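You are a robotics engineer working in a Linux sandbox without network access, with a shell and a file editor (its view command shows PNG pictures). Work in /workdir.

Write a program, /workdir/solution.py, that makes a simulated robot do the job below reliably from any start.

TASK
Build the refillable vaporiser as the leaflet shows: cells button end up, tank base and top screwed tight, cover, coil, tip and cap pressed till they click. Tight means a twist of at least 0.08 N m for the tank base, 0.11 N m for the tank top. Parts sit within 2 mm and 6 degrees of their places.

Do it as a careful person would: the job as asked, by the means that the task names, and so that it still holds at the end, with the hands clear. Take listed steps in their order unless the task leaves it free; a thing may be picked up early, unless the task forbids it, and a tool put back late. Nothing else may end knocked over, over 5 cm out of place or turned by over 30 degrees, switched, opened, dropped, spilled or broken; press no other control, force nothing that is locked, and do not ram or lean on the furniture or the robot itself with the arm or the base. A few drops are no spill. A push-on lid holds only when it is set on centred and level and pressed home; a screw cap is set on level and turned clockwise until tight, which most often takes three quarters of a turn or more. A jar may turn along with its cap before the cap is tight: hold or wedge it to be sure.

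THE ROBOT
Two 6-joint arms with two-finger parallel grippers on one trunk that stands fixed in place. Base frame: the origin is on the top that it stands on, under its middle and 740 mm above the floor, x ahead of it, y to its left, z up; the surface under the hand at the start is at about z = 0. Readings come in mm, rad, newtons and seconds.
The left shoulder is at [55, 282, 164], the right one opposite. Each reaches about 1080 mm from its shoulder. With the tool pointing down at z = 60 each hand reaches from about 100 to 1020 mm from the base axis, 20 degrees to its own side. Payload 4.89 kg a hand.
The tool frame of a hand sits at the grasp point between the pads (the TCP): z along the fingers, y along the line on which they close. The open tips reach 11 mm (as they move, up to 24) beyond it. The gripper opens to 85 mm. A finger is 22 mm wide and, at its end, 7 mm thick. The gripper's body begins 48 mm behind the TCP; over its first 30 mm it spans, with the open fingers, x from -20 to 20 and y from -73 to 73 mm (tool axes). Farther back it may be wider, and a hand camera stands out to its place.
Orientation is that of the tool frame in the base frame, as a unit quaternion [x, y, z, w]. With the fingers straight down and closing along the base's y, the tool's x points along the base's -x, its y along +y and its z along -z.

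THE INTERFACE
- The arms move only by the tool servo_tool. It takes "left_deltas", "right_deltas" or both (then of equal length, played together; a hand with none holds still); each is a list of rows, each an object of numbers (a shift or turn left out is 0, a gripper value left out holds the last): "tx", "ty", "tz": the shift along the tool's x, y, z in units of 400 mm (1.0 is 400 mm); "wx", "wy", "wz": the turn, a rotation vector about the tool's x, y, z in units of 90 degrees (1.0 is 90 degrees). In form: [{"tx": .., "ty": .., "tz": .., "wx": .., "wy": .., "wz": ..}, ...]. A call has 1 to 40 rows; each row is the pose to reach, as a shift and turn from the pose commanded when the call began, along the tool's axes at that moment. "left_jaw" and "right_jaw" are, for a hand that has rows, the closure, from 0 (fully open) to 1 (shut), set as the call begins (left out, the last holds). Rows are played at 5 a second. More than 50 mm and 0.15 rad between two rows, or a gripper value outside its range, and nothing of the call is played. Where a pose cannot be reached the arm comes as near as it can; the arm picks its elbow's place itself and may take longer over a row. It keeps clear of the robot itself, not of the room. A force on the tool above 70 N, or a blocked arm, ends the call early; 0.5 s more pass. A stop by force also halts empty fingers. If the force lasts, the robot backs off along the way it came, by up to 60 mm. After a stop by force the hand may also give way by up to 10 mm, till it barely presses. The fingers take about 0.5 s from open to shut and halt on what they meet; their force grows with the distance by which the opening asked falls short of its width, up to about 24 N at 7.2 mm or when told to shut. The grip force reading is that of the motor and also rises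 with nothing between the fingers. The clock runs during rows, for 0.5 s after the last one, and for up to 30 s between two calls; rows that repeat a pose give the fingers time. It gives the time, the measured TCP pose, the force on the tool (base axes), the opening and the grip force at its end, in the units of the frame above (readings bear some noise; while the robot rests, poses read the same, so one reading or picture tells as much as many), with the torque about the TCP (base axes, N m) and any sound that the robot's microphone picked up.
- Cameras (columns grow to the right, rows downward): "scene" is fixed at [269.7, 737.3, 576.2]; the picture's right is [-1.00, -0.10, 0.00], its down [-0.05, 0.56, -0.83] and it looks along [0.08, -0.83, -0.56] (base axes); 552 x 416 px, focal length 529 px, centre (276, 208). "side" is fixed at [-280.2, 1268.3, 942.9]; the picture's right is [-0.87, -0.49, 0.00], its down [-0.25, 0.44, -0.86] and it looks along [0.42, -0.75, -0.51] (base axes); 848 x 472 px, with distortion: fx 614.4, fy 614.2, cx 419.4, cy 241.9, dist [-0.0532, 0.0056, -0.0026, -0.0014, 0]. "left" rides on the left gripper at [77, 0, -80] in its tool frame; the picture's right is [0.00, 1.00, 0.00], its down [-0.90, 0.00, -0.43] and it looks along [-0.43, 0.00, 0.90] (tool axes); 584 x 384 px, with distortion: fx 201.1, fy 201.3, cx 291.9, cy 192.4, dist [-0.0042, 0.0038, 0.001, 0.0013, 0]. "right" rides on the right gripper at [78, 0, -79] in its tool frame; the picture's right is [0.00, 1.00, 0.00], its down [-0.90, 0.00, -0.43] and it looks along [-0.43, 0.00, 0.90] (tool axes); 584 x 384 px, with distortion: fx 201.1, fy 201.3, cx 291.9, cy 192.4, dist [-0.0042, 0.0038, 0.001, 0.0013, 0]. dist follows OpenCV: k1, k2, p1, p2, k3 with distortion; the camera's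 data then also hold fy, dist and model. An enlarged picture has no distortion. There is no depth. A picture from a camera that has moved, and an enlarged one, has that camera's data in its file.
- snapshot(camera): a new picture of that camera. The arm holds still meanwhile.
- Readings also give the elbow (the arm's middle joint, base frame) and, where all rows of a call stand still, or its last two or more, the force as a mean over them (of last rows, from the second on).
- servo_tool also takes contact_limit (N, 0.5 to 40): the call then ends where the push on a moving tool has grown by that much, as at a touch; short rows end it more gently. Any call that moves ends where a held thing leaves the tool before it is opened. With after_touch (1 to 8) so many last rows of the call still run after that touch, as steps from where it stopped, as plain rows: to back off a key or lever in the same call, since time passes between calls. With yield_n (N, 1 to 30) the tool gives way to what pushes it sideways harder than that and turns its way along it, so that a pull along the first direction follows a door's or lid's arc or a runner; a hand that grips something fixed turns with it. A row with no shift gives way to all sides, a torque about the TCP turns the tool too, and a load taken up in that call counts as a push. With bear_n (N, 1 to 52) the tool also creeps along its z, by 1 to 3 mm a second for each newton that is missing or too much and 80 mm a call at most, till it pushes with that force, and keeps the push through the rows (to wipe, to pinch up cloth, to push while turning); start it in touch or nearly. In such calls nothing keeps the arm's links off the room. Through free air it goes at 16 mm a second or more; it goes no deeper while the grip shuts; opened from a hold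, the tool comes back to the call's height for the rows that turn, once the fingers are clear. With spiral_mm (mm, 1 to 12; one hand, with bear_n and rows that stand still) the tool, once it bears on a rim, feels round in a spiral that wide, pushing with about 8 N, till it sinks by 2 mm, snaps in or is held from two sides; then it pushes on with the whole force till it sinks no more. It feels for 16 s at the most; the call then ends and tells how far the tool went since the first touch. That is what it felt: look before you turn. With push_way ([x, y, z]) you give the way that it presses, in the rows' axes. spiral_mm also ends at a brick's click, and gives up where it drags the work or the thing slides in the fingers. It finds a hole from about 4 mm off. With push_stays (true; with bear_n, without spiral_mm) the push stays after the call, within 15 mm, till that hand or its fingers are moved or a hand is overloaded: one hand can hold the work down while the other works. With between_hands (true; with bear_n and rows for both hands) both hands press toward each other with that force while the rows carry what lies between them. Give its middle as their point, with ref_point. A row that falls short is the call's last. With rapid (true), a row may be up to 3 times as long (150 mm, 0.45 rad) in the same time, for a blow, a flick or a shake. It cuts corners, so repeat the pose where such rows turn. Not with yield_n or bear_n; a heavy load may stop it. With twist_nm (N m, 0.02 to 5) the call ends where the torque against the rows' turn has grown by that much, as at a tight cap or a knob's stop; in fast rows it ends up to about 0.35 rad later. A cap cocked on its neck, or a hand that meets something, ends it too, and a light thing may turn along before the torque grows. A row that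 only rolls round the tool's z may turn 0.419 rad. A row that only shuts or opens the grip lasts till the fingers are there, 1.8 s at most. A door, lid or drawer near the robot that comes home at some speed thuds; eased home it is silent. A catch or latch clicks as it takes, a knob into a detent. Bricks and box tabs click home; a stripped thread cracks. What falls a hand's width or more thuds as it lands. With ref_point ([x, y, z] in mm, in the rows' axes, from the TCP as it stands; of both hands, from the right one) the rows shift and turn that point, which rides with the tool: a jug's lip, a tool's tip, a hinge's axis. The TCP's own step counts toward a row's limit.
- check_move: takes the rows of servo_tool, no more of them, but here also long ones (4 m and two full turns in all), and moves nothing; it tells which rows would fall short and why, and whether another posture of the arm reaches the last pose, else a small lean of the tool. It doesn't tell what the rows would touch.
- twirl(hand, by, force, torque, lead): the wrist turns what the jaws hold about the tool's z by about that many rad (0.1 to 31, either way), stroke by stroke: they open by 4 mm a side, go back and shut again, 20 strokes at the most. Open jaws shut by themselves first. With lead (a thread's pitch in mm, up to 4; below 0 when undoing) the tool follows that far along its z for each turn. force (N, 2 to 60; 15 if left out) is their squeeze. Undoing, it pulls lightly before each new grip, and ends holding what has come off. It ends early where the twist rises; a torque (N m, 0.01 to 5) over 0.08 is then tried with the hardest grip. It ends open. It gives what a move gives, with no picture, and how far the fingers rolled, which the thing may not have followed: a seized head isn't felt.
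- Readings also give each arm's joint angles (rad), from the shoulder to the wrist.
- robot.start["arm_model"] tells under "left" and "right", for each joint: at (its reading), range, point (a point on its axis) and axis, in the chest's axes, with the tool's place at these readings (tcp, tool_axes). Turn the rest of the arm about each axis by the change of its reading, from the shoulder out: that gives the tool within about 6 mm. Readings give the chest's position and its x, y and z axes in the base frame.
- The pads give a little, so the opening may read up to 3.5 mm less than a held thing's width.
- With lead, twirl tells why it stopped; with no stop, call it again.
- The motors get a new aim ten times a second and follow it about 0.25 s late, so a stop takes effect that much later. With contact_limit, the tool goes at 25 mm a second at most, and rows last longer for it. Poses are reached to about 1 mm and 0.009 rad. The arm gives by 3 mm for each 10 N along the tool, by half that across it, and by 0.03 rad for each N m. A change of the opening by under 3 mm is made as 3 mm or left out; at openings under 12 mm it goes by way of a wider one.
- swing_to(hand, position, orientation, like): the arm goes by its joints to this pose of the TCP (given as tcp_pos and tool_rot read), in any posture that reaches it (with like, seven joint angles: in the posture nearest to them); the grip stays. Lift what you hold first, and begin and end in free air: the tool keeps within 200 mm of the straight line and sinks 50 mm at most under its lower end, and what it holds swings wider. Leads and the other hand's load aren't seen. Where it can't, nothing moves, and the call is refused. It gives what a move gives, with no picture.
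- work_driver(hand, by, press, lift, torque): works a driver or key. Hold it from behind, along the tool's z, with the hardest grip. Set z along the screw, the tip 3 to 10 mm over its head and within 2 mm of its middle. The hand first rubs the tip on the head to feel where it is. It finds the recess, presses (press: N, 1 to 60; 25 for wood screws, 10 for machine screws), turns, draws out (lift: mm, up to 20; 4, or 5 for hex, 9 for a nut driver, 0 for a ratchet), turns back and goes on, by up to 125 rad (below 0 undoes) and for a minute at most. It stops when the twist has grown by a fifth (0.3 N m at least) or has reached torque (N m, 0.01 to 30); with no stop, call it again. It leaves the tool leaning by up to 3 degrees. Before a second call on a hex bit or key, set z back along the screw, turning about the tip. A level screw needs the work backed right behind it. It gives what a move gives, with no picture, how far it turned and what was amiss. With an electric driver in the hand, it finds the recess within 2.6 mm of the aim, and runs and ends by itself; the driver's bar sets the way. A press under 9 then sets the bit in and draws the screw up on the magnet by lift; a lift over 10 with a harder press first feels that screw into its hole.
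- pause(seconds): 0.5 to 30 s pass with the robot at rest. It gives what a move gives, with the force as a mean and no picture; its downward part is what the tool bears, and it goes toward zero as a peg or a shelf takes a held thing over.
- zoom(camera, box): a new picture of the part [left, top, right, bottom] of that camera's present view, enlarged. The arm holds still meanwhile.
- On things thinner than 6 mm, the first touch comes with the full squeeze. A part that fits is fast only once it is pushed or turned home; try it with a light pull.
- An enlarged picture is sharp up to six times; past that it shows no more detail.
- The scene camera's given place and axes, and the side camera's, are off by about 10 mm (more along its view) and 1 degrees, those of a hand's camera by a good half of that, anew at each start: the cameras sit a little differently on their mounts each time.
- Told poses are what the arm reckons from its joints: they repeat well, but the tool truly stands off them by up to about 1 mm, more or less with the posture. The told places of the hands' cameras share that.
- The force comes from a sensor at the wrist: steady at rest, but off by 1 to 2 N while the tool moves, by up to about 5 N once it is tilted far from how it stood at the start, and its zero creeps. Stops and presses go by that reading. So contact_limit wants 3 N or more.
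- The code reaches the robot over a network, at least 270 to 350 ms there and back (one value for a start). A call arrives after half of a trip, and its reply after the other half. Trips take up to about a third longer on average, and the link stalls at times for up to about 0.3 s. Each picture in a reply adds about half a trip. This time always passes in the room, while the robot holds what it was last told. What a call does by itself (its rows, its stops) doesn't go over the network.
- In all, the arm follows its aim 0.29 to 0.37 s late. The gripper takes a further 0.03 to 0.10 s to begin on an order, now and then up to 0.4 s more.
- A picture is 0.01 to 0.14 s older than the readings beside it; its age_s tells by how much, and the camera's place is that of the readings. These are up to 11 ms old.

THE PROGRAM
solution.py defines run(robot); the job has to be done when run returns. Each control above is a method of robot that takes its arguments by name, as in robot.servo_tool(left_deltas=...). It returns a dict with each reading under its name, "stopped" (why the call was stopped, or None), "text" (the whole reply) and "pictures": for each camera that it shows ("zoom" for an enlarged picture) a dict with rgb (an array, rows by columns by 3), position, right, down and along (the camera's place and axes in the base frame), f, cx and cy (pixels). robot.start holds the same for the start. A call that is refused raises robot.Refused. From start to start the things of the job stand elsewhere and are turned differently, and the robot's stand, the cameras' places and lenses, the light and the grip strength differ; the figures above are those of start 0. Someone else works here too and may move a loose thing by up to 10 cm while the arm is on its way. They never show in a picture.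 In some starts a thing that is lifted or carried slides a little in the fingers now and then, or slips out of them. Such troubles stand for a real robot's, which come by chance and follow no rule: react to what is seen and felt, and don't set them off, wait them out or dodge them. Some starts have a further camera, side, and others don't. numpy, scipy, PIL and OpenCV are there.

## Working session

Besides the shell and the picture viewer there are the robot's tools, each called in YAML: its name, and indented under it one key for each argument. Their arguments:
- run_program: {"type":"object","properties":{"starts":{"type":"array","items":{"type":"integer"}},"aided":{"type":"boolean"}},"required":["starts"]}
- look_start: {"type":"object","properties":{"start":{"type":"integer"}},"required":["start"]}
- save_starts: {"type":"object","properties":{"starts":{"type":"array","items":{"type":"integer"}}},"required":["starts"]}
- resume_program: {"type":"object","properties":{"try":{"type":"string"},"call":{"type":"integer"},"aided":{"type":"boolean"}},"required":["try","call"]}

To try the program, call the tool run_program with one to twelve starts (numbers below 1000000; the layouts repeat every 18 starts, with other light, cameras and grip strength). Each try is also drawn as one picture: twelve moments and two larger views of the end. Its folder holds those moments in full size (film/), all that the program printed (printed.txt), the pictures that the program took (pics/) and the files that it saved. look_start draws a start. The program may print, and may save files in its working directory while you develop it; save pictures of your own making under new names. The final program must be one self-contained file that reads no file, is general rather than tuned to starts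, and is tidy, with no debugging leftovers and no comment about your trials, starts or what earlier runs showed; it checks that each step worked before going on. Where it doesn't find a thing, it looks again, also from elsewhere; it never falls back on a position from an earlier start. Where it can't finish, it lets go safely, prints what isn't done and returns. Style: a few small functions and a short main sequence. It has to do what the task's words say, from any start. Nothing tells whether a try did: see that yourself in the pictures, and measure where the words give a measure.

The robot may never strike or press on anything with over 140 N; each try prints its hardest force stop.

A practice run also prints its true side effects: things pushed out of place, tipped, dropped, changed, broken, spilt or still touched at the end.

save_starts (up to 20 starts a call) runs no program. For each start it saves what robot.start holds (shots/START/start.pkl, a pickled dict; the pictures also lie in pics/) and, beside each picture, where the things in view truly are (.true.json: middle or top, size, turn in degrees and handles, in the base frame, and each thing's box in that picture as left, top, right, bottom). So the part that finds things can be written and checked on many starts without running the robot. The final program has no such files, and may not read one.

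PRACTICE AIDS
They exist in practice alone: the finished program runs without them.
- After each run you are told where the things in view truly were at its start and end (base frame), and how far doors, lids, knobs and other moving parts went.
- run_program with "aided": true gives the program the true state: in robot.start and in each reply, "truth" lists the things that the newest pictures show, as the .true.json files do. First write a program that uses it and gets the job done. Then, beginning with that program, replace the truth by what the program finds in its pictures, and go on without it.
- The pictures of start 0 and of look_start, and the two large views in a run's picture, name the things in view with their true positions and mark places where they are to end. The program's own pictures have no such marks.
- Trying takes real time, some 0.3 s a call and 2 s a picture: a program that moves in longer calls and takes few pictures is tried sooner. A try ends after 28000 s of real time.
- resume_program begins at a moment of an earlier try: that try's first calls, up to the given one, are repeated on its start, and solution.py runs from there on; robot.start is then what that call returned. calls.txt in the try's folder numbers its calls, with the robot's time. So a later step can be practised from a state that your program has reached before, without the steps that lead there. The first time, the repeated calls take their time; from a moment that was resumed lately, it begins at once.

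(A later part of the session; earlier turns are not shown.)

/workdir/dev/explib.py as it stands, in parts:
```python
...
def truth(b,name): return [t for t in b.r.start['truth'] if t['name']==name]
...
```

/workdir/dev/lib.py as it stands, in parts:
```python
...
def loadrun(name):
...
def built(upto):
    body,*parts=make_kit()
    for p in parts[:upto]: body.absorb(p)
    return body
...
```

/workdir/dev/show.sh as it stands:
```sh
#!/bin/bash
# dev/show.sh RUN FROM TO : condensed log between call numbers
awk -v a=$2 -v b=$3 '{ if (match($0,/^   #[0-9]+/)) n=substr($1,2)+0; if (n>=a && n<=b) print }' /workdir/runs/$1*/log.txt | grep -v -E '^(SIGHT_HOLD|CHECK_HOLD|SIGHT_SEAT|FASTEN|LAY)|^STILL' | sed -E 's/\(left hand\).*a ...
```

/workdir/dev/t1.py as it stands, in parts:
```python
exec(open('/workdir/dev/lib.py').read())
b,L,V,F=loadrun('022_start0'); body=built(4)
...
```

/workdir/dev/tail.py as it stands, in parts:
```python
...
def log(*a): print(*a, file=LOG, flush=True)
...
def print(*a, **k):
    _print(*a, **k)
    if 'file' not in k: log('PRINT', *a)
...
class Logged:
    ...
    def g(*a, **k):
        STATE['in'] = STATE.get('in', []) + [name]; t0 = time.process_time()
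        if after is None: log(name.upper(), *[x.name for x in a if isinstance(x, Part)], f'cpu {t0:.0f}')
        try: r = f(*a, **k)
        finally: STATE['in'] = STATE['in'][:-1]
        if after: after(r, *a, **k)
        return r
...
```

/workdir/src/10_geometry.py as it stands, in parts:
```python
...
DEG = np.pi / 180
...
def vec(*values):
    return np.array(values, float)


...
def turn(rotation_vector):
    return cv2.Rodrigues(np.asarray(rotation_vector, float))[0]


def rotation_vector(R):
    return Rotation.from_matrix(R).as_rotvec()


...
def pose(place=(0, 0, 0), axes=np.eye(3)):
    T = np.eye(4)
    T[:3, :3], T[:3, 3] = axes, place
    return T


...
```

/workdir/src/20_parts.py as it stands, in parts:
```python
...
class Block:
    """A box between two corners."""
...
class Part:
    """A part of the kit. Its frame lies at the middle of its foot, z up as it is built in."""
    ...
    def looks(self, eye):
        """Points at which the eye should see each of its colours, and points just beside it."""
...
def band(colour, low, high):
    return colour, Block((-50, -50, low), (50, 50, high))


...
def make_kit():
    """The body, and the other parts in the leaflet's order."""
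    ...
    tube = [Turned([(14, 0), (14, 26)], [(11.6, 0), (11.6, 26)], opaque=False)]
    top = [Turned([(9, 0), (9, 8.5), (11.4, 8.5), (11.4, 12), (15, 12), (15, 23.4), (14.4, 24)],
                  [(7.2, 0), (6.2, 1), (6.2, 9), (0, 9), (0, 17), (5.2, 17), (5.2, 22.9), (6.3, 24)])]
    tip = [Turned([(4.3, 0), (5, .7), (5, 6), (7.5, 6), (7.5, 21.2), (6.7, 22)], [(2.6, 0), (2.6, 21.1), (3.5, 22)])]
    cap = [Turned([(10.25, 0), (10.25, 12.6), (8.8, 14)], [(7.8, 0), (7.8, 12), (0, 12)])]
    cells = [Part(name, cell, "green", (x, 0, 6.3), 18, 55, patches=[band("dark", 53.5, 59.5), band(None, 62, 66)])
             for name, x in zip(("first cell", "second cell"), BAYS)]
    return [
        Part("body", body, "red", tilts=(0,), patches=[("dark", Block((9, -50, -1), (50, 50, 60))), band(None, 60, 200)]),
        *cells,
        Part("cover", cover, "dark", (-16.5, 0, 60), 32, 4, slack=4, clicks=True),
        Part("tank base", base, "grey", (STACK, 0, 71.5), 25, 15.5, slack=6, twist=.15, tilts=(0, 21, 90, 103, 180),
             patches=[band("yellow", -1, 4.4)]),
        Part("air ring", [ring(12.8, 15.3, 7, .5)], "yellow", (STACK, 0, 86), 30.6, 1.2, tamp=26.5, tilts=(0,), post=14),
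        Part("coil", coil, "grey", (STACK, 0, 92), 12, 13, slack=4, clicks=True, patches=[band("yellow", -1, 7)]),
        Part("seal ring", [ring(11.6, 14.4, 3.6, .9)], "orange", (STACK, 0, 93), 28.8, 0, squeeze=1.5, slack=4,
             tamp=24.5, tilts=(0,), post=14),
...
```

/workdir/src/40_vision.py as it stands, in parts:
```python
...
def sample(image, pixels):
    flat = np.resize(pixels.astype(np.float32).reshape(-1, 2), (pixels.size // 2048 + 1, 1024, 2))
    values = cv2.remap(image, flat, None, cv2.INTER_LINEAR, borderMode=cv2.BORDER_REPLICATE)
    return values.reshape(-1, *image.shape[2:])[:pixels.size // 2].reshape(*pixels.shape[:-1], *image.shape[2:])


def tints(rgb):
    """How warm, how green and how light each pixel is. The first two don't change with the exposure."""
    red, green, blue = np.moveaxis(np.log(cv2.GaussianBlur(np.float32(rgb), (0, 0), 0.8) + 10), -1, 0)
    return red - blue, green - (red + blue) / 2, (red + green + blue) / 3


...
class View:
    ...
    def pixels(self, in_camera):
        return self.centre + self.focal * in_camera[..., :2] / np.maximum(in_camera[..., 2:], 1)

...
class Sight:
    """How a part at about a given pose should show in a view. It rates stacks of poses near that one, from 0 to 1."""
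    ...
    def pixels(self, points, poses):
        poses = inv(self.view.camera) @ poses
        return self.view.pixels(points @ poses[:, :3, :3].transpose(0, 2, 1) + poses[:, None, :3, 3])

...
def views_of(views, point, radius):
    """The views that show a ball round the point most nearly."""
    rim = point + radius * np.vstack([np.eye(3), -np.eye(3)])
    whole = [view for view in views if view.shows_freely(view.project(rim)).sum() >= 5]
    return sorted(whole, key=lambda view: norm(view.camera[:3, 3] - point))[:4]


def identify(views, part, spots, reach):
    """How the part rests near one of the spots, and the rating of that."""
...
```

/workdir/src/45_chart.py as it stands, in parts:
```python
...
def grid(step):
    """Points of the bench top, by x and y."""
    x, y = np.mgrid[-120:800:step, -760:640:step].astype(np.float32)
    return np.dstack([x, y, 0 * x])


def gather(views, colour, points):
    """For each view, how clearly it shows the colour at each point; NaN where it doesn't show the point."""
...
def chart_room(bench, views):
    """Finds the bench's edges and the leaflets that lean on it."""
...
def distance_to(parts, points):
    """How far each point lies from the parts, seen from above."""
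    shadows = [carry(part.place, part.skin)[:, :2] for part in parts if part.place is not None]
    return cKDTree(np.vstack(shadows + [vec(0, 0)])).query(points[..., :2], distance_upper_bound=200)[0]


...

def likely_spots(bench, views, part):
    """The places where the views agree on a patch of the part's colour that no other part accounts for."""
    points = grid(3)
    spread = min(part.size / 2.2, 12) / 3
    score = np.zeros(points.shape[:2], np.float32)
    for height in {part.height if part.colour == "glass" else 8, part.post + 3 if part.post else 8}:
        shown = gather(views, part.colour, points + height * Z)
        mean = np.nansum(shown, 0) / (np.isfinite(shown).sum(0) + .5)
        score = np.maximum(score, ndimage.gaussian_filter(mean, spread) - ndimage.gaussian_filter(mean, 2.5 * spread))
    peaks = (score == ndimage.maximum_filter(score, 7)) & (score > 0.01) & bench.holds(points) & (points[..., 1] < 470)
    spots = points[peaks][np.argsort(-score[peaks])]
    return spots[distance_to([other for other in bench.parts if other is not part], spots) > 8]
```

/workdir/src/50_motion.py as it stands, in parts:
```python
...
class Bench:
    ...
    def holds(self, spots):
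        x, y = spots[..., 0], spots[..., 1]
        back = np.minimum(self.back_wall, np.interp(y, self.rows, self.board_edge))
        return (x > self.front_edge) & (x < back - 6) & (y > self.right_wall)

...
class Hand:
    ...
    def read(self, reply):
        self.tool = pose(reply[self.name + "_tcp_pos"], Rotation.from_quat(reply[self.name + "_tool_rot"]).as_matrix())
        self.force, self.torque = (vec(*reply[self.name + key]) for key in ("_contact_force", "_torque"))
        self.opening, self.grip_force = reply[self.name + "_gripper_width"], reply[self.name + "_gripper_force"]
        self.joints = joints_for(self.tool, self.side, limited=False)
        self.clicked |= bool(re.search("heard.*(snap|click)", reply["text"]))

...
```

View /workdir/pics/m.png

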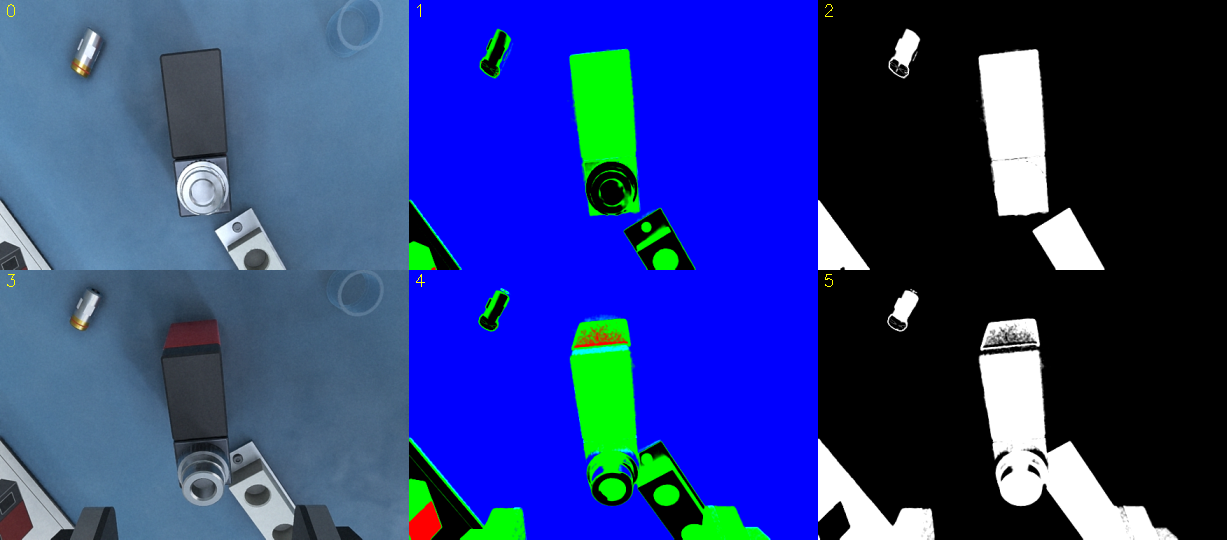

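```bash
cd /workdir; python - <<'E'
p='src/20_parts.py'; s=open(p).read()
s=s.replace('''        Part("body", body, "red", tilts=(0,), patches=[("dark", Block((9, -50, -1), (50, 50, 60))), band(None, 60, 200)]),''',
'''        Part("body", body, "dark", tilts=(0,), patches=[("red", Block((-50, -50, -1), (9, 50, 60))), band(None, 76.5, 200)]),''')
open(p,'w').write(s)
p='src/45_chart.py'; s=open(p).read()
old=s[s.index("def likely_spots"):]
new='''def likely_spots(bench, views, part, colour):
    """The places where the views agree on a patch of a colour of the part that no other part accounts for."""
    points = grid(3)
    spread = min(part.size / 2.2, 12) / 3
    score = np.zeros(points.shape[:2], np.float32)
    for height in {part.height if colour == "glass" else 8 if part.size < 50 else 30, part.post + 3 if part.post else 8}:
        shown = gather(views, colour, points + height * Z)
        mean = np.nansum(shown, 0) / (np.isfinite(shown).sum(0) + .5)
        score = np.maximum(score, ndimage.gaussian_filter(mean, spread) - ndimage.gaussian_filter(mean, 2.5 * spread))
    peaks = (score == ndimage.maximum_filter(score, 7)) & (score > 0.01) & bench.holds(points) & (points[..., 1] < 470)
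    spots = points[peaks][np.argsort(-score[peaks])]
    return spots[distance_to([other for other in bench.parts if other is not part], spots) > 8]

'''
s=s.replace(old,new); open(p,'w').write(s)
E
cat > dev/t2.py <<'E'
exec(open('/workdir/dev/lib.py').read())
import re,time
for run in sys.argv[1:]:
    b,L,V,F=loadrun(run); log=open(glob.glob(f'/workdir/runs/{run}*/log.txt')[0]).read().split('\n'); kit=make_kit(); names=[p.name for p in kit]
    upto=0; mode=None; seen=set(); hues=[]
    for line in log:
        if line.startswith(('INSPECT','FIND')): mode=line.split()[0]
        if (m:=re.match(r'(TAMP|SCREW) body (.*) cpu',line)): upto=names.index(m[2])
        if line.startswith('PRINT Setback: the air ring is not on'): upto-=1
        m=re.match(r'  identify body (\S+) \[(.*?)\].*truth@(\d+) \[(.*?)\] tilt \d+ yaw (\S+)\)',line)
        if not m: continue
        c=vec(*m[2].split())-vec(*m[4].split()); c[2]=0; T=pose(c,turn(float(m[5])*DEG*Z)); n=int(m[3]); body=built(upto); i=V.ns.index(n) if n in V.ns else max(j for j,x in enumerate(V.ns) if x<=n)
        t0=time.time()
        if mode=='INSPECT':
            views=[V[x] for x in V.ns[i-1:i+1]]
            if not views_of(views,c+40*Z,10): continue
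            spots=[c]; reach=13; extra=''
        else:
            views=[V[x] for x in (V.ns[:28] if i<45 else V.ns[i-27:i+1])]; b.parts=[body]; chart_room(b,views)
            S={col:likely_spots(b,views,body,col) for col in ('red','dark')}
            extra=str({col:[(k,int(d)) for k,d in enumerate(norm(s-c,axis=1)) if d<50][:2] for col,s in S.items()})
            spots=np.vstack([s[:5] for s in S.values()]); reach=8+body.size/2
        R,r=identify(views,body,spots,reach)
        for v in views_of(views,c+30*Z,10):
            s=Sight(v,body,T); g=s.looks[0]
            if 'red' in g: w,gr,_=tints(v.rgb); px=s.pixels(g['red'],T[None])[0]; hues.append(np.median(np.degrees(np.arctan2(sample(gr,px),sample(w,px)))))
        print(run,n,mode,upto,'old',m[1],'new %.2f'%r,None if R is None else ((R-T)[:2,3].round(1),round(np.degrees(norm(rotation_vector(R[:3,:3]@T[:3,:3].T))),1)),extra,'%.0fs'%(time.time()-t0),flush=True)
    print('hues',np.percentile(hues,[0,10,50,90,100]))
E
(timeout 550 python dev/t2.py 022_start0 022_start9 > /tmp/a.txt 2>&1 &  timeout 550 python dev/t2.py 022_start1 022_start11 021 > /tmp/b.txt 2>&1; wait); cat /tmp/a.txt /tmp/b.txt | sed 's/array//; s/np.float64//'
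```

```text
022_start0 62 FIND_PARTS 0 old 0.37 new 0.41 (([-0.5, -0.2]), (0.1)) {'red': [(0, 27)], 'dark': [(3, 26), (31, 37)]} 8s
022_start0 66 INSPECT 0 old 0.46 new 0.37 (([ 0.4, -0.9]), (0.1))  1s
022_start0 192 INSPECT 4 old 0.10 new 0.35 (([ 0.3, -0.9]), (0.3))  3s
022_start0 252 FIND_PARTS 4 old 0.26 new 0.23 (([ 0.3, -0.2]), (0.2)) {'red': [(0, 23)], 'dark': [(2, 26)]} 14s
022_start0 256 INSPECT 4 old 0.17 new 0.30 (([ 0.6, -1. ]), (0.3))  3s
022_start0 296 FIND_PARTS 4 old 0.20 new 0.23 (([0.4, 0.4]), (1.8)) {'red': [(0, 23)], 'dark': [(1, 27)]} 11s
022_start0 300 INSPECT 4 old 0.17 new 0.30 (([ 0.1, -1.2]), (0.5))  3s
022_start0 340 FIND_PARTS 4 old 0.20 new 0.19 (([-0.3, -0.5]), (1.0)) {'red': [(0, 23)], 'dark': [(1, 22)]} 13s
022_start0 344 INSPECT 4 old 0.17 new 0.29 (([ 0.3, -1.3]), (0.0))  3s
022_start0 384 FIND_PARTS 4 old 0.35 new 0.25 (([ 0.1, -0.5]), (0.5)) {'red': [(0, 23)], 'dark': [(3, 24), (18, 44)]} 15s
022_start0 388 INSPECT 4 old 0.17 new 0.30 (([ 0.3, -1.2]), (0.5))  3s
022_start0 428 FIND_PARTS 4 old 0.23 new 0.18 (([0.7, 0.4]), (1.3)) {'red': [(0, 23)], 'dark': [(1, 24), (14, 44)]} 14s
022_start0 432 INSPECT 4 old 0.17 new 0.27 (([ 0.1, -1.3]), (0.4))  4s
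hues [-173.54  -48.05  -37.23  -33.26  -28.  ]
022_start9 63 FIND_PARTS 0 old 0.49 new 0.46 (([1. , 0.5]), (0.6)) {'red': [(0, 39)], 'dark': [(2, 23), (20, 36)]} 8s
022_start9 67 INSPECT 0 old 0.31 new 0.34 (([0.2, 0. ]), (0.6))  1s
022_start9 140 FIND_PARTS 1 old 0.46 new 0.41 (([-0.4,  0.3]), (0.1)) {'red': [(0, 30)], 'dark': [(1, 23), (24, 37)]} 12s
022_start9 144 INSPECT 1 old 0.46 new 0.27 (([-0.3, -0.1]), (0.1))  2s
022_start9 296 INSPECT 4 old 0.10 new 0.30 (([0.9, 0.9]), (0.9))  3s
022_start9 332 FIND_PARTS 4 old 0.19 new 0.35 (([1.8, 0.9]), (0.1)) {'red': [(0, 20)], 'dark': [(1, 24), (13, 45)]} 12s
022_start9 336 INSPECT 4 old 0.05 new 0.29 (([0.7, 0.8]), (0.8))  3s
022_start9 372 FIND_PARTS 4 old 0.15 new 0.39 (([1.4, 0.6]), (0.1)) {'red': [(0, 20), (1, 20)], 'dark': [(1, 24)]} 16s
022_start9 376 INSPECT 4 old 0.03 new 0.35 (([0.6, 0.3]), (0.3))  3s
022_start9 412 FIND_PARTS 4 old 0.14 new 0.27 (([0.1, 2. ]), (2.2)) {'red': [(1, 29), (2, 12)], 'dark': [(0, 24)]} 17s
022_start9 452 FIND_PARTS 4 old 0.14 new 0.39 (([1.7, 0.9]), (0.1)) {'red': [(0, 24), (1, 36)], 'dark': [(1, 24)]} 12s
022_start9 456 INSPECT 4 old 0.03 new 0.32 (([0.5, 0.2]), (0.9))  3s
022_start9 492 FIND_PARTS 4 old 0.07 new 0.22 (([ 1.8, -1.1]), (1.3)) {'red': [(0, 16), (1, 20)], 'dark': [(0, 25), (13, 46)]} 12s
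022_start9 496 INSPECT 4 old 0.04 new 0.43 (([0.5, 0.3]), (0.1))  2s
022_start9 532 FIND_PARTS 4 old 0.13 new 0.37 (([1.2, 1.2]), (0.4)) {'red': [(0, 18)], 'dark': [(0, 25)]} 13s
022_start9 572 FIND_PARTS 4 old 0.09 new 0.41 (([1.4, 0.9]), (0.7)) {'red': [(0, 16), (1, 20)], 'dark': [(1, 25), (18, 49)]} 12s
022_start9 612 FIND_PARTS 4 old 0.17 new 0.40 (([0.9, 1.3]), (0.9)) {'red': [(0, 20), (1, 22)], 'dark': [(0, 24), (9, 46)]} 10s
hues [-168.53  -81.05  -31.64  -26.57  -23.92]
022_start1 62 FIND_PARTS 0 old 0.35 new 0.39 (([-0.8, -0. ]), (0.9)) {'red': [(0, 24)], 'dark': [(1, 27), (40, 40)]} 8s
022_start1 66 INSPECT 0 old 0.39 new 0.32 (([-0.2,  0.4]), (0.1))  1s
022_start1 163 FIND_PARTS 2 old 0.47 new 0.36 (([-0.8, -1.3]), (0.9)) {'red': [(0, 20)], 'dark': [(1, 29), (38, 46)]} 10s
022_start1 168 INSPECT 2 old 0.31 new 0.30 (([-1.2,  0.8]), (0.4))  2s
022_start1 264 INSPECT 4 old 0.11 new 0.36 (([0. , 0.5]), (0.0))  3s
022_start1 596 INSPECT 9 old 0.07 new 0.29 (([-1.6,  0.6]), (0.4))  5s
022_start1 631 FIND_PARTS 9 old 0.21 new 0.32 (([-1.8,  0.1]), (1.3)) {'red': [(0, 23)], 'dark': [(0, 29), (14, 44)]} 13s
022_start1 635 INSPECT 9 old 0.09 new 0.39 (([-0.9,  0.5]), (1.0))  5s
022_start1 670 FIND_PARTS 9 old 0.12 new 0.34 (([-0.9,  0.3]), (0.1)) {'red': [(0, 18)], 'dark': [(0, 29), (10, 40)]} 16s
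022_start1 674 INSPECT 9 old 0.08 new 0.38 (([-1.1,  0.6]), (0.2))  5s
022_start1 709 FIND_PARTS 9 old 0.17 new 0.38 (([-0.9, -0. ]), (0.6)) {'red': [(0, 18)], 'dark': [(0, 28), (10, 46)]} 14s
022_start1 713 INSPECT 9 old 0.03 new 0.36 (([-1.2,  0.7]), (0.4))  5s
022_start1 748 FIND_PARTS 9 old 0.11 new 0.36 (([-1.1,  0.3]), (0.7)) {'red': [(0, 18)], 'dark': [(0, 29), (13, 48)]} 14s
022_start1 752 INSPECT 9 old 0.03 new 0.38 (([-1.6,  0.5]), (0.2))  4s
022_start1 787 FIND_PARTS 9 old 0.08 new 0.30 (([-1.2,  0.6]), (0.8)) {'red': [(0, 19)], 'dark': [(0, 29), (13, 44)]} 15s
022_start1 827 FIND_PARTS 9 old 0.10 new 0.25 (([-15.6,  32.8]), (88.5)) {'red': [(0, 19)], 'dark': [(0, 26), (9, 40)]} 17s
022_start1 831 INSPECT 9 old 0.07 new 0.19 (([0.1, 4.9]), (9.5))  5s
022_start1 866 FIND_PARTS 9 old 0.08 new 0.30 (([-2.2,  0.8]), (2.7)) {'red': [(0, 14)], 'dark': [(0, 29), (12, 46)]} 15s
022_start1 870 INSPECT 9 old 0.10 new 0.36 (([-0.9,  0.8]), (0.1))  6s
hues [-49.04 -39.36 -32.23 -30.   -25.13]
022_start11 63 FIND_PARTS 0 old 0.38 new 0.35 (([ 0.9, -1. ]), (0.4)) {'red': [(0, 17)], 'dark': [(2, 30), (30, 42)]} 11s
022_start11 67 INSPECT 0 old 0.26 new 0.41 (([ 0.3, -0.6]), (0.4))  1s
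022_start11 146 FIND_PARTS 3 old 0.32 new 0.10 (([-46.2, -20.3]), (2.7)) {'red': [(0, 17)], 'dark': [(7, 35)]} 9s
022_start11 255 FIND_PARTS 3 old 0.34 new 0.36 (([ 0.3, -0.1]), (0.5)) {'red': [(0, 14)], 'dark': [(1, 30), (21, 42)]} 14s
022_start11 259 INSPECT 3 old 0.12 new 0.38 (([-0.3, -0.8]), (0.1))  2s
022_start11 299 FIND_PARTS 3 old 0.23 new 0.26 (([0.8, 0.6]), (0.6)) {'red': [(0, 22)], 'dark': [(3, 27), (20, 40)]} 13s
022_start11 303 INSPECT 3 old 0.12 new 0.32 (([ 0.2, -0.4]), (0.3))  2s
022_start11 343 FIND_PARTS 3 old 0.28 new 0.43 (([ 0.7, -0.8]), (1.2)) {'red': [(0, 19)], 'dark': [(1, 29), (27, 42)]} 12s
022_start11 347 INSPECT 3 old 0.12 new 0.37 (([-0.2, -0.8]), (0.4))  2s
022_start11 383 FIND_PARTS 3 old 0.28 new 0.30 (([ 1.1, -0.2]), (0.8)) {'red': [(0, 14)], 'dark': [(1, 28), (13, 37)]} 12s
hues [-165.65  -55.85  -33.18  -29.    -24.36]
021 63 FIND_PARTS 0 old 0.30 new 0.40 (([0.9, 0.1]), (0.1)) {'red': [(0, 27)], 'dark': [(1, 29), (15, 34)]} 7s
021 67 INSPECT 0 old 0.39 new 0.42 (([0.3, 0.9]), (0.1))  1s
021 181 INSPECT 4 old 0.22 new 0.43 (([-0.7, -0.2]), (0.3))  2s
021 368 INSPECT 9 old 0.20 new 0.42 (([-0.3,  0.2]), (0.5))  4s
hues [-35.79 -35.37 -26.03 -25.38 -25.13]
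```

```bash
cd /workdir; dev/show.sh 022_start1 334 378 | grep -v "^ identify"; grep -n -A12 "^TAMP body seal" runs/022_start1/log.txt | tail -14 | cut -c1-150; grep "sight_hold seal\|sight_seat" runs/022_start1/log.txt | sed -n '14,22p' | cut -c1-30
```

```text
 #334 t676 l5 jaw=45 p 329.4 -102.6 119 F 1.2 -1.3 -0.2 Tz -0.01 w 44.7 0.1 
 fit k[58, 59] inspect seal ring borne 0.50 moved [ 0.29 -0.12 0.04] 0.0deg -> [ 333.3 -129.8 14. ] yaw 0.0 (vs truth@335 [-0.7 1.2 -0.2] tilt 0 yaw -90.0)
 grasp building=True pitch -0>0 w 28.8 at [ 333.3 -129.8 37.8] yaw -90
TAKE
 #336 t678 l4 jaw=40.8 p 332.6 -129.8 57.9 F 1.1 -1 -0.5 Tz 0.01 w 40.9 0.1 
 search still_there seal ring 0.41 off [-0.3 0.1 0. ] n 337
 #338 t681 l5 contact=5 p 332.5 -129.7 37.8 F 0.1 0.1 -0.7 Tz 0.0 w 40.9 0.2 
 fit k[60] sight_hold seal ring borne 0.46 moved [-0.92 -0.26 1.63] 0.3deg -> [ 333. -130.8 12.4] yaw 0.0 z[-0.0, 0.005, 1.0] (vs truth@339 [-1. 0.2 -1.8] tilt 0 yaw -90.0)
 #340 t683 l2 jaw=27.3 p 332.7 -129.7 38.2 F 1.7 0.3 0.2 Tz -0.01 w 28.4 4.5 
 #341 t685 l3 p 333.7 -129.4 57.8 F 1.5 -1.1 -0.1 Tz -0.01 w 28.4 4.4 
 #342 t688 l12 p 386.7 42.3 248.2 F 1.3 -1.1 0 Tz -0.02 w 28.4 4.2 
 search sight_seat body 0.58 off [0.4 0. 0. ] n 343
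 fit k[61] sight_seat body borne 0.68 moved [0.12 0.04 0. ] 0.1deg -> [407. 106.9 0. ] yaw 155.6 (vs truth@343 [-1. -0.1 0. ] tilt 0 yaw 156.0)
 fit k[62] sight_seat body borne 0.76 moved [ 0.1 -0.01 0. ] 0.0deg -> [407.1 106.9 0. ] yaw 155.6 (vs truth@343 [-0.9 -0.1 0. ] tilt 0 yaw 156.0)
 fit k[63] sight_hold seal ring borne 0.48 moved [ 0.38 0.1 -0.12] 3.4deg -> [386.6 41.6 222.9] yaw 5.7 z[0.002, -0.052, 0.999] (vs truth@344 [-0.4 0.5 -1.3] tilt 4 yaw -84.0)
 #345 t692 l6 p 383.3 118.6 156.4 F 1.2 -1.7 -0.5 Tz -0.02 w 28.4 4.4 
 search still_there body 0.53 off [-0.5 0.4 0. ] n 346
 fit k[64] sight_hold seal ring borne 0.43 moved [-0.01 0.09 -0.23] 1.3deg -> [383.3 116.5 131.4] yaw 5.7 z[0.0, -0.013, 1.0] (vs truth@347 [-1.7 0.4 -1.8] tilt 0 yaw -84.0)
SLIP_IN seal ring
 #348 t695 l2 p 383.6 118.7 158.5 F 1.5 -2 -0.6 Tz -0.02 w 28.4 4.5 
 #349 t699 l19 contact=4 p 384.1 118.5 122.3 F 1.1 -1.5 -0.6 Tz 0.0 w 28.7 5.2 stopped in row 17 changed by as much as was asked
 #350 t701 l5 bear=6 p 383.9 118.2 118.7 F 1.4 -1.5 3.2 Tz -0.02 w 28.7 4.2 
 #351 t702 l2 p 384 118.2 119.7 F 1.4 -1.7 0.2 Tz -0.01 w 28.7 3.9 
 #352 t704 l2 jaw=40.8 p 384 118.2 119.7 F 1.2 -1.7 -0.1 Tz -0.01 w 41.2 0.1 
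TAMP body seal ring
 #353 t705 l2 p 382.9 117.8 130.4 F 0.9 -1.1 -1.1 Tz -0.02 w 41.2 0.0 
 #354 t707 l2 jaw=24.5 p 382.9 117.8 130.4 F 1 -1.1 -1.1 Tz -0.02 w 24.1 0.0 
 #355 t709 l8 contact=4 p 383.3 118.1 126.6 F 0.4 -1.9 -0.5 Tz -0.03 w 24.4 0.1 stopped in row 4 changed by as much as was asked
 #356 t711 l8 bear=7 p 383.2 117.8 125.7 F -0.9 -0.8 6.8 Tz -0.02 w 25.2 1.8 
 #357 t713 l2 p 383 117.8 125.9 F 0.6 -1.7 0.3 Tz -0.03 w 24.9 1.5 
 #358 t714 l4 p 383 118 160.7 F 1.1 -1.2 -0.8 Tz -0.03 w 24.1 0.0 
PRINT Setback: the seal ring is not home
RECOVER
 #359 t716 l4 p 383.4 118.6 200.5 F 1.2 -1 -2.1 Tz -0.03 w 24.1 0.0 
 #360 t718 l5 p 387.3 41.7 248.1 F 0.9 -0.9 -1 Tz -0.01 w 24.1 0.0 
 search sight_seat body 0.62 off [0. 0. 0.] n 361
 fit k[65] sight_seat body borne 0.62 moved [ 0.13 -0.1 0. ] 0.1deg -> [407.2 106.8 0. ] yaw 155.5 (vs truth@361 [-0.8 -0.2 0. ] tilt 0 yaw 156.0)
 fit k[66] sight_seat body borne 0.83 moved [ 0.01 -0.02 0. ] 0.0deg -> [407.2 106.8 0. ] yaw 155.5 (vs truth@361 [-0.8 -0.2 0. ] tilt 0 yaw 156.0)
 #362 t722 l6 jaw=40.8 p 383.9 117.9 137.7 F 0.9 -1.4 -0.4 Tz 0.0 w 41.2 0.0 
TAMP body seal ring
 #363 t723 l2 p 384.3 117.6 130 F 1.4 -1.7 0.2 Tz 0.01 w 41.2 0.0 
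 #364 t724 l2 jaw=24.5 p 384.1 117.6 129.1 F 1.2 -1.6 0.1 Tz 0.01 w 24.1 0.1 
 #365 t726 l8 contact=4 p 383.9 117.6 127.5 F 1 -1.1 -0.1 Tz 0.0 w 24.4 0.2 stopped in row 3 changed by as much as was asked
 #366 t729 l8 bear=7 p 383.5 117.6 125.1 F -3 -0.5 7.2 Tz 0.01 w 25.2 2.0 
 #367 t730 l2 p 383.3 117.3 126.1 F 0.3 -1.1 0 Tz 0.0 w 24.4 0.5 
 #368 t732 l4 p 383.6 117.5 161.4 F 0.5 -0.5 -0.9 Tz -0.01 w 24.1 0.1 
PRINT Setback: the seal ring is not home
RECOVER
 #369 t733 l4 p 383.3 117.6 201.8 F 0.6 -1 0 Tz -0.03 w 24.1 0.0 
 #370 t736 l6 p 387.1 42.1 248.5 F 1.3 -0.9 -0.9 Tz -0.01 w 24.1 0.1 
 search sight_seat body 0.60 off [-0.7 0. 0. ] n 371
 fit k[67] sight_seat body borne 0.64 moved [0.16 0.15 0. ] 0.4deg -> [406.7 107. 0. ] yaw 155.6 (vs truth@371 [-1.3 -0. 0. ] tilt 0 yaw 156.0)
 fit k[68] sight_seat body borne 0.81 moved [ 0.02 -0.02 0. ] 0.0deg -> [406.7 106.9 0. ] yaw 155.6 (vs truth@371 [-1.3 -0.1 0. ] tilt 0 yaw 156.0)
 #372 t739 l6 jaw=40.8 p 382.7 117.5 138.1 F 1.4 -0.7 -0.3 Tz 0.0 w 41.2 0.0 
TAMP body seal ring
 #373 t740 l2 p 383.4 117.4 129.6 F 0.6 -1.7 -0.5 Tz -0.01 w 41.2 0.1 
 #374 t742 l2 jaw=24.5 p 383.4 117.5 129.5 F 0.7 -1.8 -0.6 Tz 0.0 w 24.1 0.0 
 #375 t744 l8 contact=4 p 382.8 117.2 125.9 F -0.1 -0.8 0.6 Tz 0.0 w 24.4 0.3 stopped in row 4 changed by as much as was asked
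 #376 t746 l8 bear=7 p 383.2 117 124.7 F -1.8 -0.7 7.4 Tz 0.01 w 25.2 1.9 
 #377 t748 l2 p 383.5 117.2 124.9 F 0.3 -1.5 0.7 Tz 0.0 w 25.2 2.8 
 #378 t750 l4 p 383.5 117.3 160.3 F 1.7 -0.8 -0.9 Tz -0.02 w 24.1 0.0 
PRINT Setback: the seal ring is not home
RECOVER
 #334 t627 l29 jaw=85 p 414.1 -189.3 250.3 F 0.5 0.5 -0.6 Tz -0.02 w 85.2 0.0 
 #339 t631 l6 jaw=85 p 309.8 -70.6 249.6 F 1.7 -0.1 -1.9 Tz 0.0 w 85.2 0.1 
INSPECT body
 #344 t657 l8 jaw=45 p 115.7 27.4 211.7 F 0.9 0.2 -0.7 Tz -0.01 w 45.2 0.1 
 #346 t660 l6 jaw=45 p 207.5 73.1 184.6 F 0.7 0.1 -0.4 Tz -0.02 w 45.2 0.0 
 fit k[38, 39] inspect body borne 0.47 moved [0.23 0.16 0.72] 0.4deg -> [167.1 54.9 0.7] yaw 25.2 (vs truth@347 [-15.9 -8.1 0.7] tilt 0 yaw -155.0)
PRINT Setback: there is no way to take the tank base
RECOVER
 #348 t664 l4 p 207.7 72.9 224.6 F 0.8 0.5 -0.9 Tz -0.03 w 45.2 0.0 
FIND_PARTS
 #349 t669 l16 jaw=85 p 350.9 391.7 250 F 0.2 0.2 0 Tz -0.01 w 85.2 0.1 
 #354 t673 l8 jaw=85 p 368.8 231.4 249.8 F 1 1.2 -0.5 Tz -0.01 w 85.2 0.0 
 #359 t677 l5 jaw=85 p 228.5 184.8 249.7 F 0.1 0.3 0.1 Tz -0.03 w 85.2 0.2 
 #364 t684 l16 jaw=85 p 195.7 23.5 250.5 F 0.7 1 0.9 Tz 0.05 w 85.2 0.1 
 #369 t688 l9 jaw=85 p 342.8 -211 250.5 F 1.5 0.7 0.4 Tz -0.02 w 85.2 0.1 
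 #374 t698 l31 jaw=85 p 404.2 -235.9 250.1 F 0.2 0.8 -0.8 Tz 0.0 w 85.2 0.1 
--
701:TAMP body seal ring cpu 120
702-   #493 t955 l2  p 386.2 117.5 129.9 F 0.4 -1.6 -0.4 Tz 0.0 w 41.2 0.0 
703-   #494 t956 l2 jaw=24.5 p 386.2 117.5 130 F 0.1 -1.5 -0.5 Tz 0.0 w 25.2 0.0 
704-   #495 t958 l8 contact=4 p 385.4 117.5 123.7 F -0.4 -0.1 4.7 Tz -0.03 w 24.9 28.5 stopped in row 6 changed by as much as was asked
705-   #496 t961 l8 bear=7 p 386.5 117.2 121.8 F -1.3 -0.3 7 Tz 0.01 w 24.9 1.5 
706-   #497 t962 l2  p 386 117 122.5 F 1 -1.3 -0.1 Tz -0.01 w 24.4 0.2 
707-   #498 t964 l4  p 385.6 117.2 158.2 F 1.4 -1.4 -0.9 Tz -0.01 w 24.4 0.2 
708-  grasp building=True pitch -0>0 w 28.0 at [ 468.9 -155.1   35.9] yaw -180
709-INSPECT tube cpu 120
710-   #499 t969 l15 jaw=45 p 392.3 -151.9 142.9 F 1.7 -1.1 -0.2 Tz -0.01 w 45.2 0.1 
711-   #501 t972 l8 jaw=45 p 495.5 -151.6 116.4 F 0.1 -1.1 -0.6 Tz -0.01 w 45.2 0.1 
712-  identify tube 0.27 [ 470.4 -155.3    0. ] yaw 0.0 z[0.0, 0.0, 1.0] (vs truth@502 [0.4 0.7 0. ] tilt 0 yaw 4.0)
713-  fit k[93, 94] inspect tube borne 0.57 moved [-0.71  0.12 -1.25] 0.0deg -> [ 469.7 -155.2   -1.3] yaw 0.0 z[0.0, 0.0, 1.0] (vs truth@502 [-0.3  0
  fit k[43] sight_seat body bo
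  fit k[44] sight_seat body bo
  search sight_seat body 0.71 
  fit k[54] sight_seat body bo
  fit k[55] sight_seat body bo
  fit k[60] sight_hold seal ri
  search sight_seat body 0.58 
  fit k[61] sight_seat body bo
  fit k[62] sight_seat body bo
```

```bash
cd /workdir; sed -i 's#/workdir/runs/$1\*/log.txt#$(ls -d /workdir/runs/$1* | head -1)/log.txt#' dev/show.sh; dev/show.sh 022_start9 64 146 | grep -v -E "^ #.*jaw=85|^ identify.*tilt [0-9]+ yaw.*XX" | cut -c1-170
```

```text
 #64 t129 l8 jaw=45 p 50.4 -126.7 208.7 F 0.3 -0.2 -0.2 Tz 0.01 w 45.2 0.1 
 #66 t132 l6 jaw=45 p 17.3 -224.5 182.3 F 0.2 0.2 0.1 Tz 0.02 w 45.2 0.1 
 identify body 0.31 [ 24.8 -203.6 0. ] yaw 71.9 (vs truth@67 [-0.2 0.4 0. ] tilt 0 yaw 71.0)
 fit k[0, 1] inspect body borne 0.78 moved [ 0.31 -0.14 -1.59] 0.5deg -> [ 25.1 -203.8 -1.6] yaw 71.4 (vs truth@67 [ 0.1 0.2 -1.6] tilt 0 yaw 71.0)
 grasp building=True pitch -0>0 w 18.0 at [239.2 40.7 79.4] yaw 75
INSPECT first cell
 #68 t139 l16 jaw=45 p 258.5 118.8 165.1 F 0.1 0.2 -0.2 Tz 0.0 w 45.2 0.1 
 #70 t142 l6 jaw=45 p 232.5 19.2 138.7 F 0.3 0.4 0 Tz 0.02 w 45.2 0.1 
 identify first cell 0.24 [238.4 38.9 0. ] yaw 0.0 (vs truth@71 [ 0.4 -0.1 -0.5] tilt 0 yaw -85.0)
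 fit k[2, 3] inspect first cell borne 0.87 moved [-0.05 0.6 -0.25] 0.0deg -> [238.3 39.5 -0.2] yaw 0.0 (vs truth@71 [ 0.3 0.5 -0.7] tilt 0 yaw -85.0)
 grasp building=True pitch -0>0 w 18.0 at [238.3 39.5 79.4] yaw 75
TAKE
 #72 t145 l3 jaw=30 p 237.9 39.4 103.1 F 0.2 -0.3 0.3 Tz 0.03 w 30.4 0.0 
 search still_there first cell 0.66 off [-0.2 -0.5 0. ] n 73
 #74 t148 l5 contact=5 p 237.9 39.8 79.2 F 0.1 0 0.6 Tz 0.03 w 30.4 0.0 
 fit k[4] sight_hold first cell borne 0.82 moved [ 0.41 0.33 -0.1 ] 0.5deg -> [238. 39.5 0.1] yaw -0.0 z[-0.002, -0.008, 1.0] (vs truth@75 [-0.1 0.2 -0.4] tilt 0 yaw -85.
 #76 t150 l2 jaw=9 p 237.9 39.8 79.3 F 0 -0.2 0.4 Tz 0.03 w 18.4 32.5 
 #77 t152 l4 p 238.8 39.3 103.1 F 0.3 0.1 -0.6 Tz 0.0 w 18.4 32.3 
 #78 t159 l29 p -8.5 -307.3 209.4 F -0.1 -0.1 -0.3 Tz 0.02 w 18.4 32.3 
 search sight_seat body 0.64 off [ 0.3 -0.7 0. ] n 79
 fit k[5] sight_seat body borne 0.75 moved [0.04 0.05 0. ] 0.1deg -> [ 25.4 -204.4 0. ] yaw 71.4 (vs truth@79 [ 0.4 -0.4 0. ] tilt 0 yaw 71.0)
 fit k[6] sight_seat body borne 0.75 moved [-0. -0. 0.] 0.0deg -> [ 25.4 -204.4 0. ] yaw 71.4 (vs truth@79 [ 0.4 -0.4 0. ] tilt 0 yaw 71.0)
 fit k[7] sight_hold first cell borne 0.64 moved [-0.79 0.04 0.66] 0.6deg -> [ -8.6 -307.9 129.6] yaw 176.6 z[0.008, 0.014, 1.0] (vs truth@80 [ 0.7 -0.5 -0.9] tilt 1 yaw 
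 #81 t162 l5 p 17 -230.9 169.1 F 0.1 0.2 -0.1 Tz 0.03 w 18.4 32.4 
 search still_there body 0.57 off [-0.3 0. 0. ] n 82
 fit k[8] sight_hold first cell borne 0.64 moved [-0.31 0.08 0.3 ] 0.2deg -> [ 17.1 -231.3 89. ] yaw 176.1 z[0.005, 0.009, 1.0] (vs truth@83 [ 0.3 -0. -0.5] tilt 1 yaw 91
SLIP_IN first cell
 #84 t165 l2 p 16.9 -231 171.6 F 0 -0.2 -0.4 Tz 0.01 w 18.4 32.3 
 #85 t173 l36 contact=4 p 16.1 -230.9 85.1 F 0 -0.1 1.6 Tz 0.02 w 18.4 31.9 
 #86 t175 l2 jaw=30 p 16.2 -230.9 84.2 F 0.3 0.2 0.7 Tz 0.04 w 30.0 0.1 
TAMP body first cell
 #87 t176 l3 p 16.2 -230.6 103.1 F 0.3 0.2 -0.1 Tz 0.0 w 30.0 0.1 
 #88 t178 l2 jaw=0 p 16.2 -230.6 103.6 F 0 -0.1 -0.4 Tz -0.01 w 0.0 33.0 
 #89 t180 l7 contact=4 p 16.4 -231.2 94.5 F -0.2 0.1 1.2 Tz 0.02 w 0.0 30.4 stopped in row 7 changed by as much as was asked
 #90 t183 l8 bear=7 p 16.5 -231.6 94.4 F -0.2 2.4 7.7 Tz 0.03 w 0.0 30.1 
 #91 t184 l2 p 16.5 -231.6 94.6 F -0.2 0.5 1.3 Tz 0.03 w 0.0 29.8 
 #92 t186 l4 p 16.3 -231.5 129.9 F -0.1 -0.4 -0.2 Tz -0.01 w 0.0 32.4 
 grasp building=False pitch -40>-40 w 18.0 at [285.8 336.3 25.8] yaw -91
INSPECT second cell
 #93 t194 l20 jaw=45 p 283.7 266.4 141.2 F 0.2 0 0.1 Tz 0.02 w 44.8 0.0 
 #95 t197 l6 jaw=45 p 275.1 367.4 115.9 F -0.3 -0.3 0.2 Tz 0.01 w 44.8 0.1 
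 identify second cell 0.26 [284.4 295.5 9. ] yaw 88.7 z[0.023, 1.0, 0.0] (vs truth@96 [-0.9 1. 0. ] tilt 90 yaw 179.0)
 fit k[9, 10] inspect second cell borne 0.62 moved [-0.05 0.08 0.15] 0.2deg -> [284.4 295.6 9.1] yaw 88.8 z[0.021, 1.0, 0.0] (vs truth@96 [-0.9 1. 0.1] tilt 90 yaw 179.0)
 grasp building=False pitch 20>20 w 18.0 at [285. 321.1 28.2] yaw 89
TAKE
 #97 t213 l28 jaw=30 p 283.9 321.3 57.6 F 0.1 0 0.5 Tz 0.03 w 30.0 0.1 
 search still_there second cell 0.55 off [ 0.4 -0.6 0. ] n 98
 #99 t216 l6 contact=5 p 284.1 321.5 28.5 F -0.2 0.3 0.4 Tz -0.01 w 30.0 0.1 
 fit k[11] sight_hold second cell borne 0.89 moved [ 1.23 -0.22 -0.96] 0.2deg -> [284.6 294.1 9.3] yaw 89.0 z[0.021, 1.0, 0.004] (vs truth@100 [-0.7 -0.4 0.5] tilt 90 yaw
 #101 t218 l2 jaw=9 p 284.1 321.5 28.6 F -0.3 0 0.5 Tz -0.01 w 18.0 28.8 
 #102 t220 l4 p 284.8 321 57.8 F -0.4 0.1 -0.3 Tz -0.03 w 18.0 28.8 
PUT_DOWN
 #103 t236 l39 p 401.4 284.6 122 F 0.1 -0.3 0.3 Tz 0.0 w 9.6 0.0 heard: thud | stopped in row 31 the held thing left the tool
PRINT Setback: the left arm fell short: stopped in row 31 (left hand): the held thing left the tool; the commanded pose is now the measured one
RECOVER
 #104 t238 l2 jaw=30 p 401.4 284.6 121.9 F -0.1 -0.2 -0.1 Tz 0.01 w 29.6 0.0 
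 #105 t240 l4 p 401.4 284.5 161.8 F 0.2 -0.1 0 Tz -0.01 w 29.6 0.1 
FIND_PARTS
 identify body 0.46 [ 24.7 -203.6 0. ] yaw 70.6 (vs truth@140 [-0.3 0.4 0. ] tilt 0 yaw 71.0)
 identify second cell 0.22 [367.7 322.6 9. ] yaw -91.4 z[-0.024, -1.0, 0.0] (vs truth@140 [-0.1 1.1 0. ] tilt 90 yaw -1.0)
 identify seal ring 0.60 [ 234.1 -130.1 14. ] yaw 0.0 (vs truth@140 [ 0.1 0.9 -0.2] tilt 0 yaw -90.0)
 identify air ring 0.48 [234.2 -78.2 14. ] yaw 0.0 (vs truth@140 [0.2 0.8 0.5] tilt 0 yaw -90.0)
 identify dust cap 0.51 [ 137.2 -163.5 0. ] yaw 0.0 (vs truth@140 [0.2 0.5 0. ] tilt 0 yaw 20.0)
 identify coil 0.18 [ 210.8 -213.6 6. ] yaw -30.0 z[0.866, -0.5, 0.0] (vs truth@140 [0.5 0.7 0. ] tilt 90 yaw 61.0)
 identify drip tip 0.36 [ 197.6 -118.3 7.5] yaw 150.0 z[-0.866, 0.5, 0.0] (vs truth@140 [ 0.1 1.2 -0.5] tilt 90 yaw -32.0)
 identify cover 0.58 [ 10.4 198.1 0. ] yaw 150.0 (vs truth@140 [ 0.4 1.1 -0.3] tilt 0 yaw -30.0)
 identify tank top 0.44 [297.7 57.5 0. ] yaw 0.0 (vs truth@140 [-0.3 0.5 0. ] tilt 0 yaw -154.0)
 identify tank base 0.24 [ 119.3 -230.7 0. ] yaw 0.0 (vs truth@140 [0.3 0.3 0.2] tilt 0 yaw -50.0)
 identify tube 0.21 [122. 98.7 0. ] yaw 0.0 (vs truth@140 [-0. 0.7 0. ] tilt 0 yaw 102.0)
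INSPECT body
 #141 t316 l39 jaw=45 p 50.6 -127.1 208.7 F 0.5 -0.1 0.2 Tz 0.02 w 45.2 0.0 
 #143 t319 l6 jaw=45 p 16.2 -224.3 182.3 F 0.7 0.2 0.1 Tz 0.02 w 45.2 0.1 
 identify body 0.46 [ 24.6 -204.2 0. ] yaw 71.5 (vs truth@144 [-0.4 -0.2 0. ] tilt 0 yaw 71.0)
 fit k[12, 13] inspect body borne 0.74 moved [ 0.06 0.04 -1.02] 0.3deg -> [ 24.6 -204.2 -1. ] yaw 71.2 (vs truth@144 [-0.4 -0.2 -1. ] tilt 0 yaw 71.0)
 grasp building=False pitch 35>-55 w 18.0 at [366.7 281.4 26.6] yaw 89
INSPECT second cell
 #145 t328 l24 jaw=45 p 367 371 142.3 F 0.4 -0.4 0.4 Tz 0.01 w 45.2 0.0 
```

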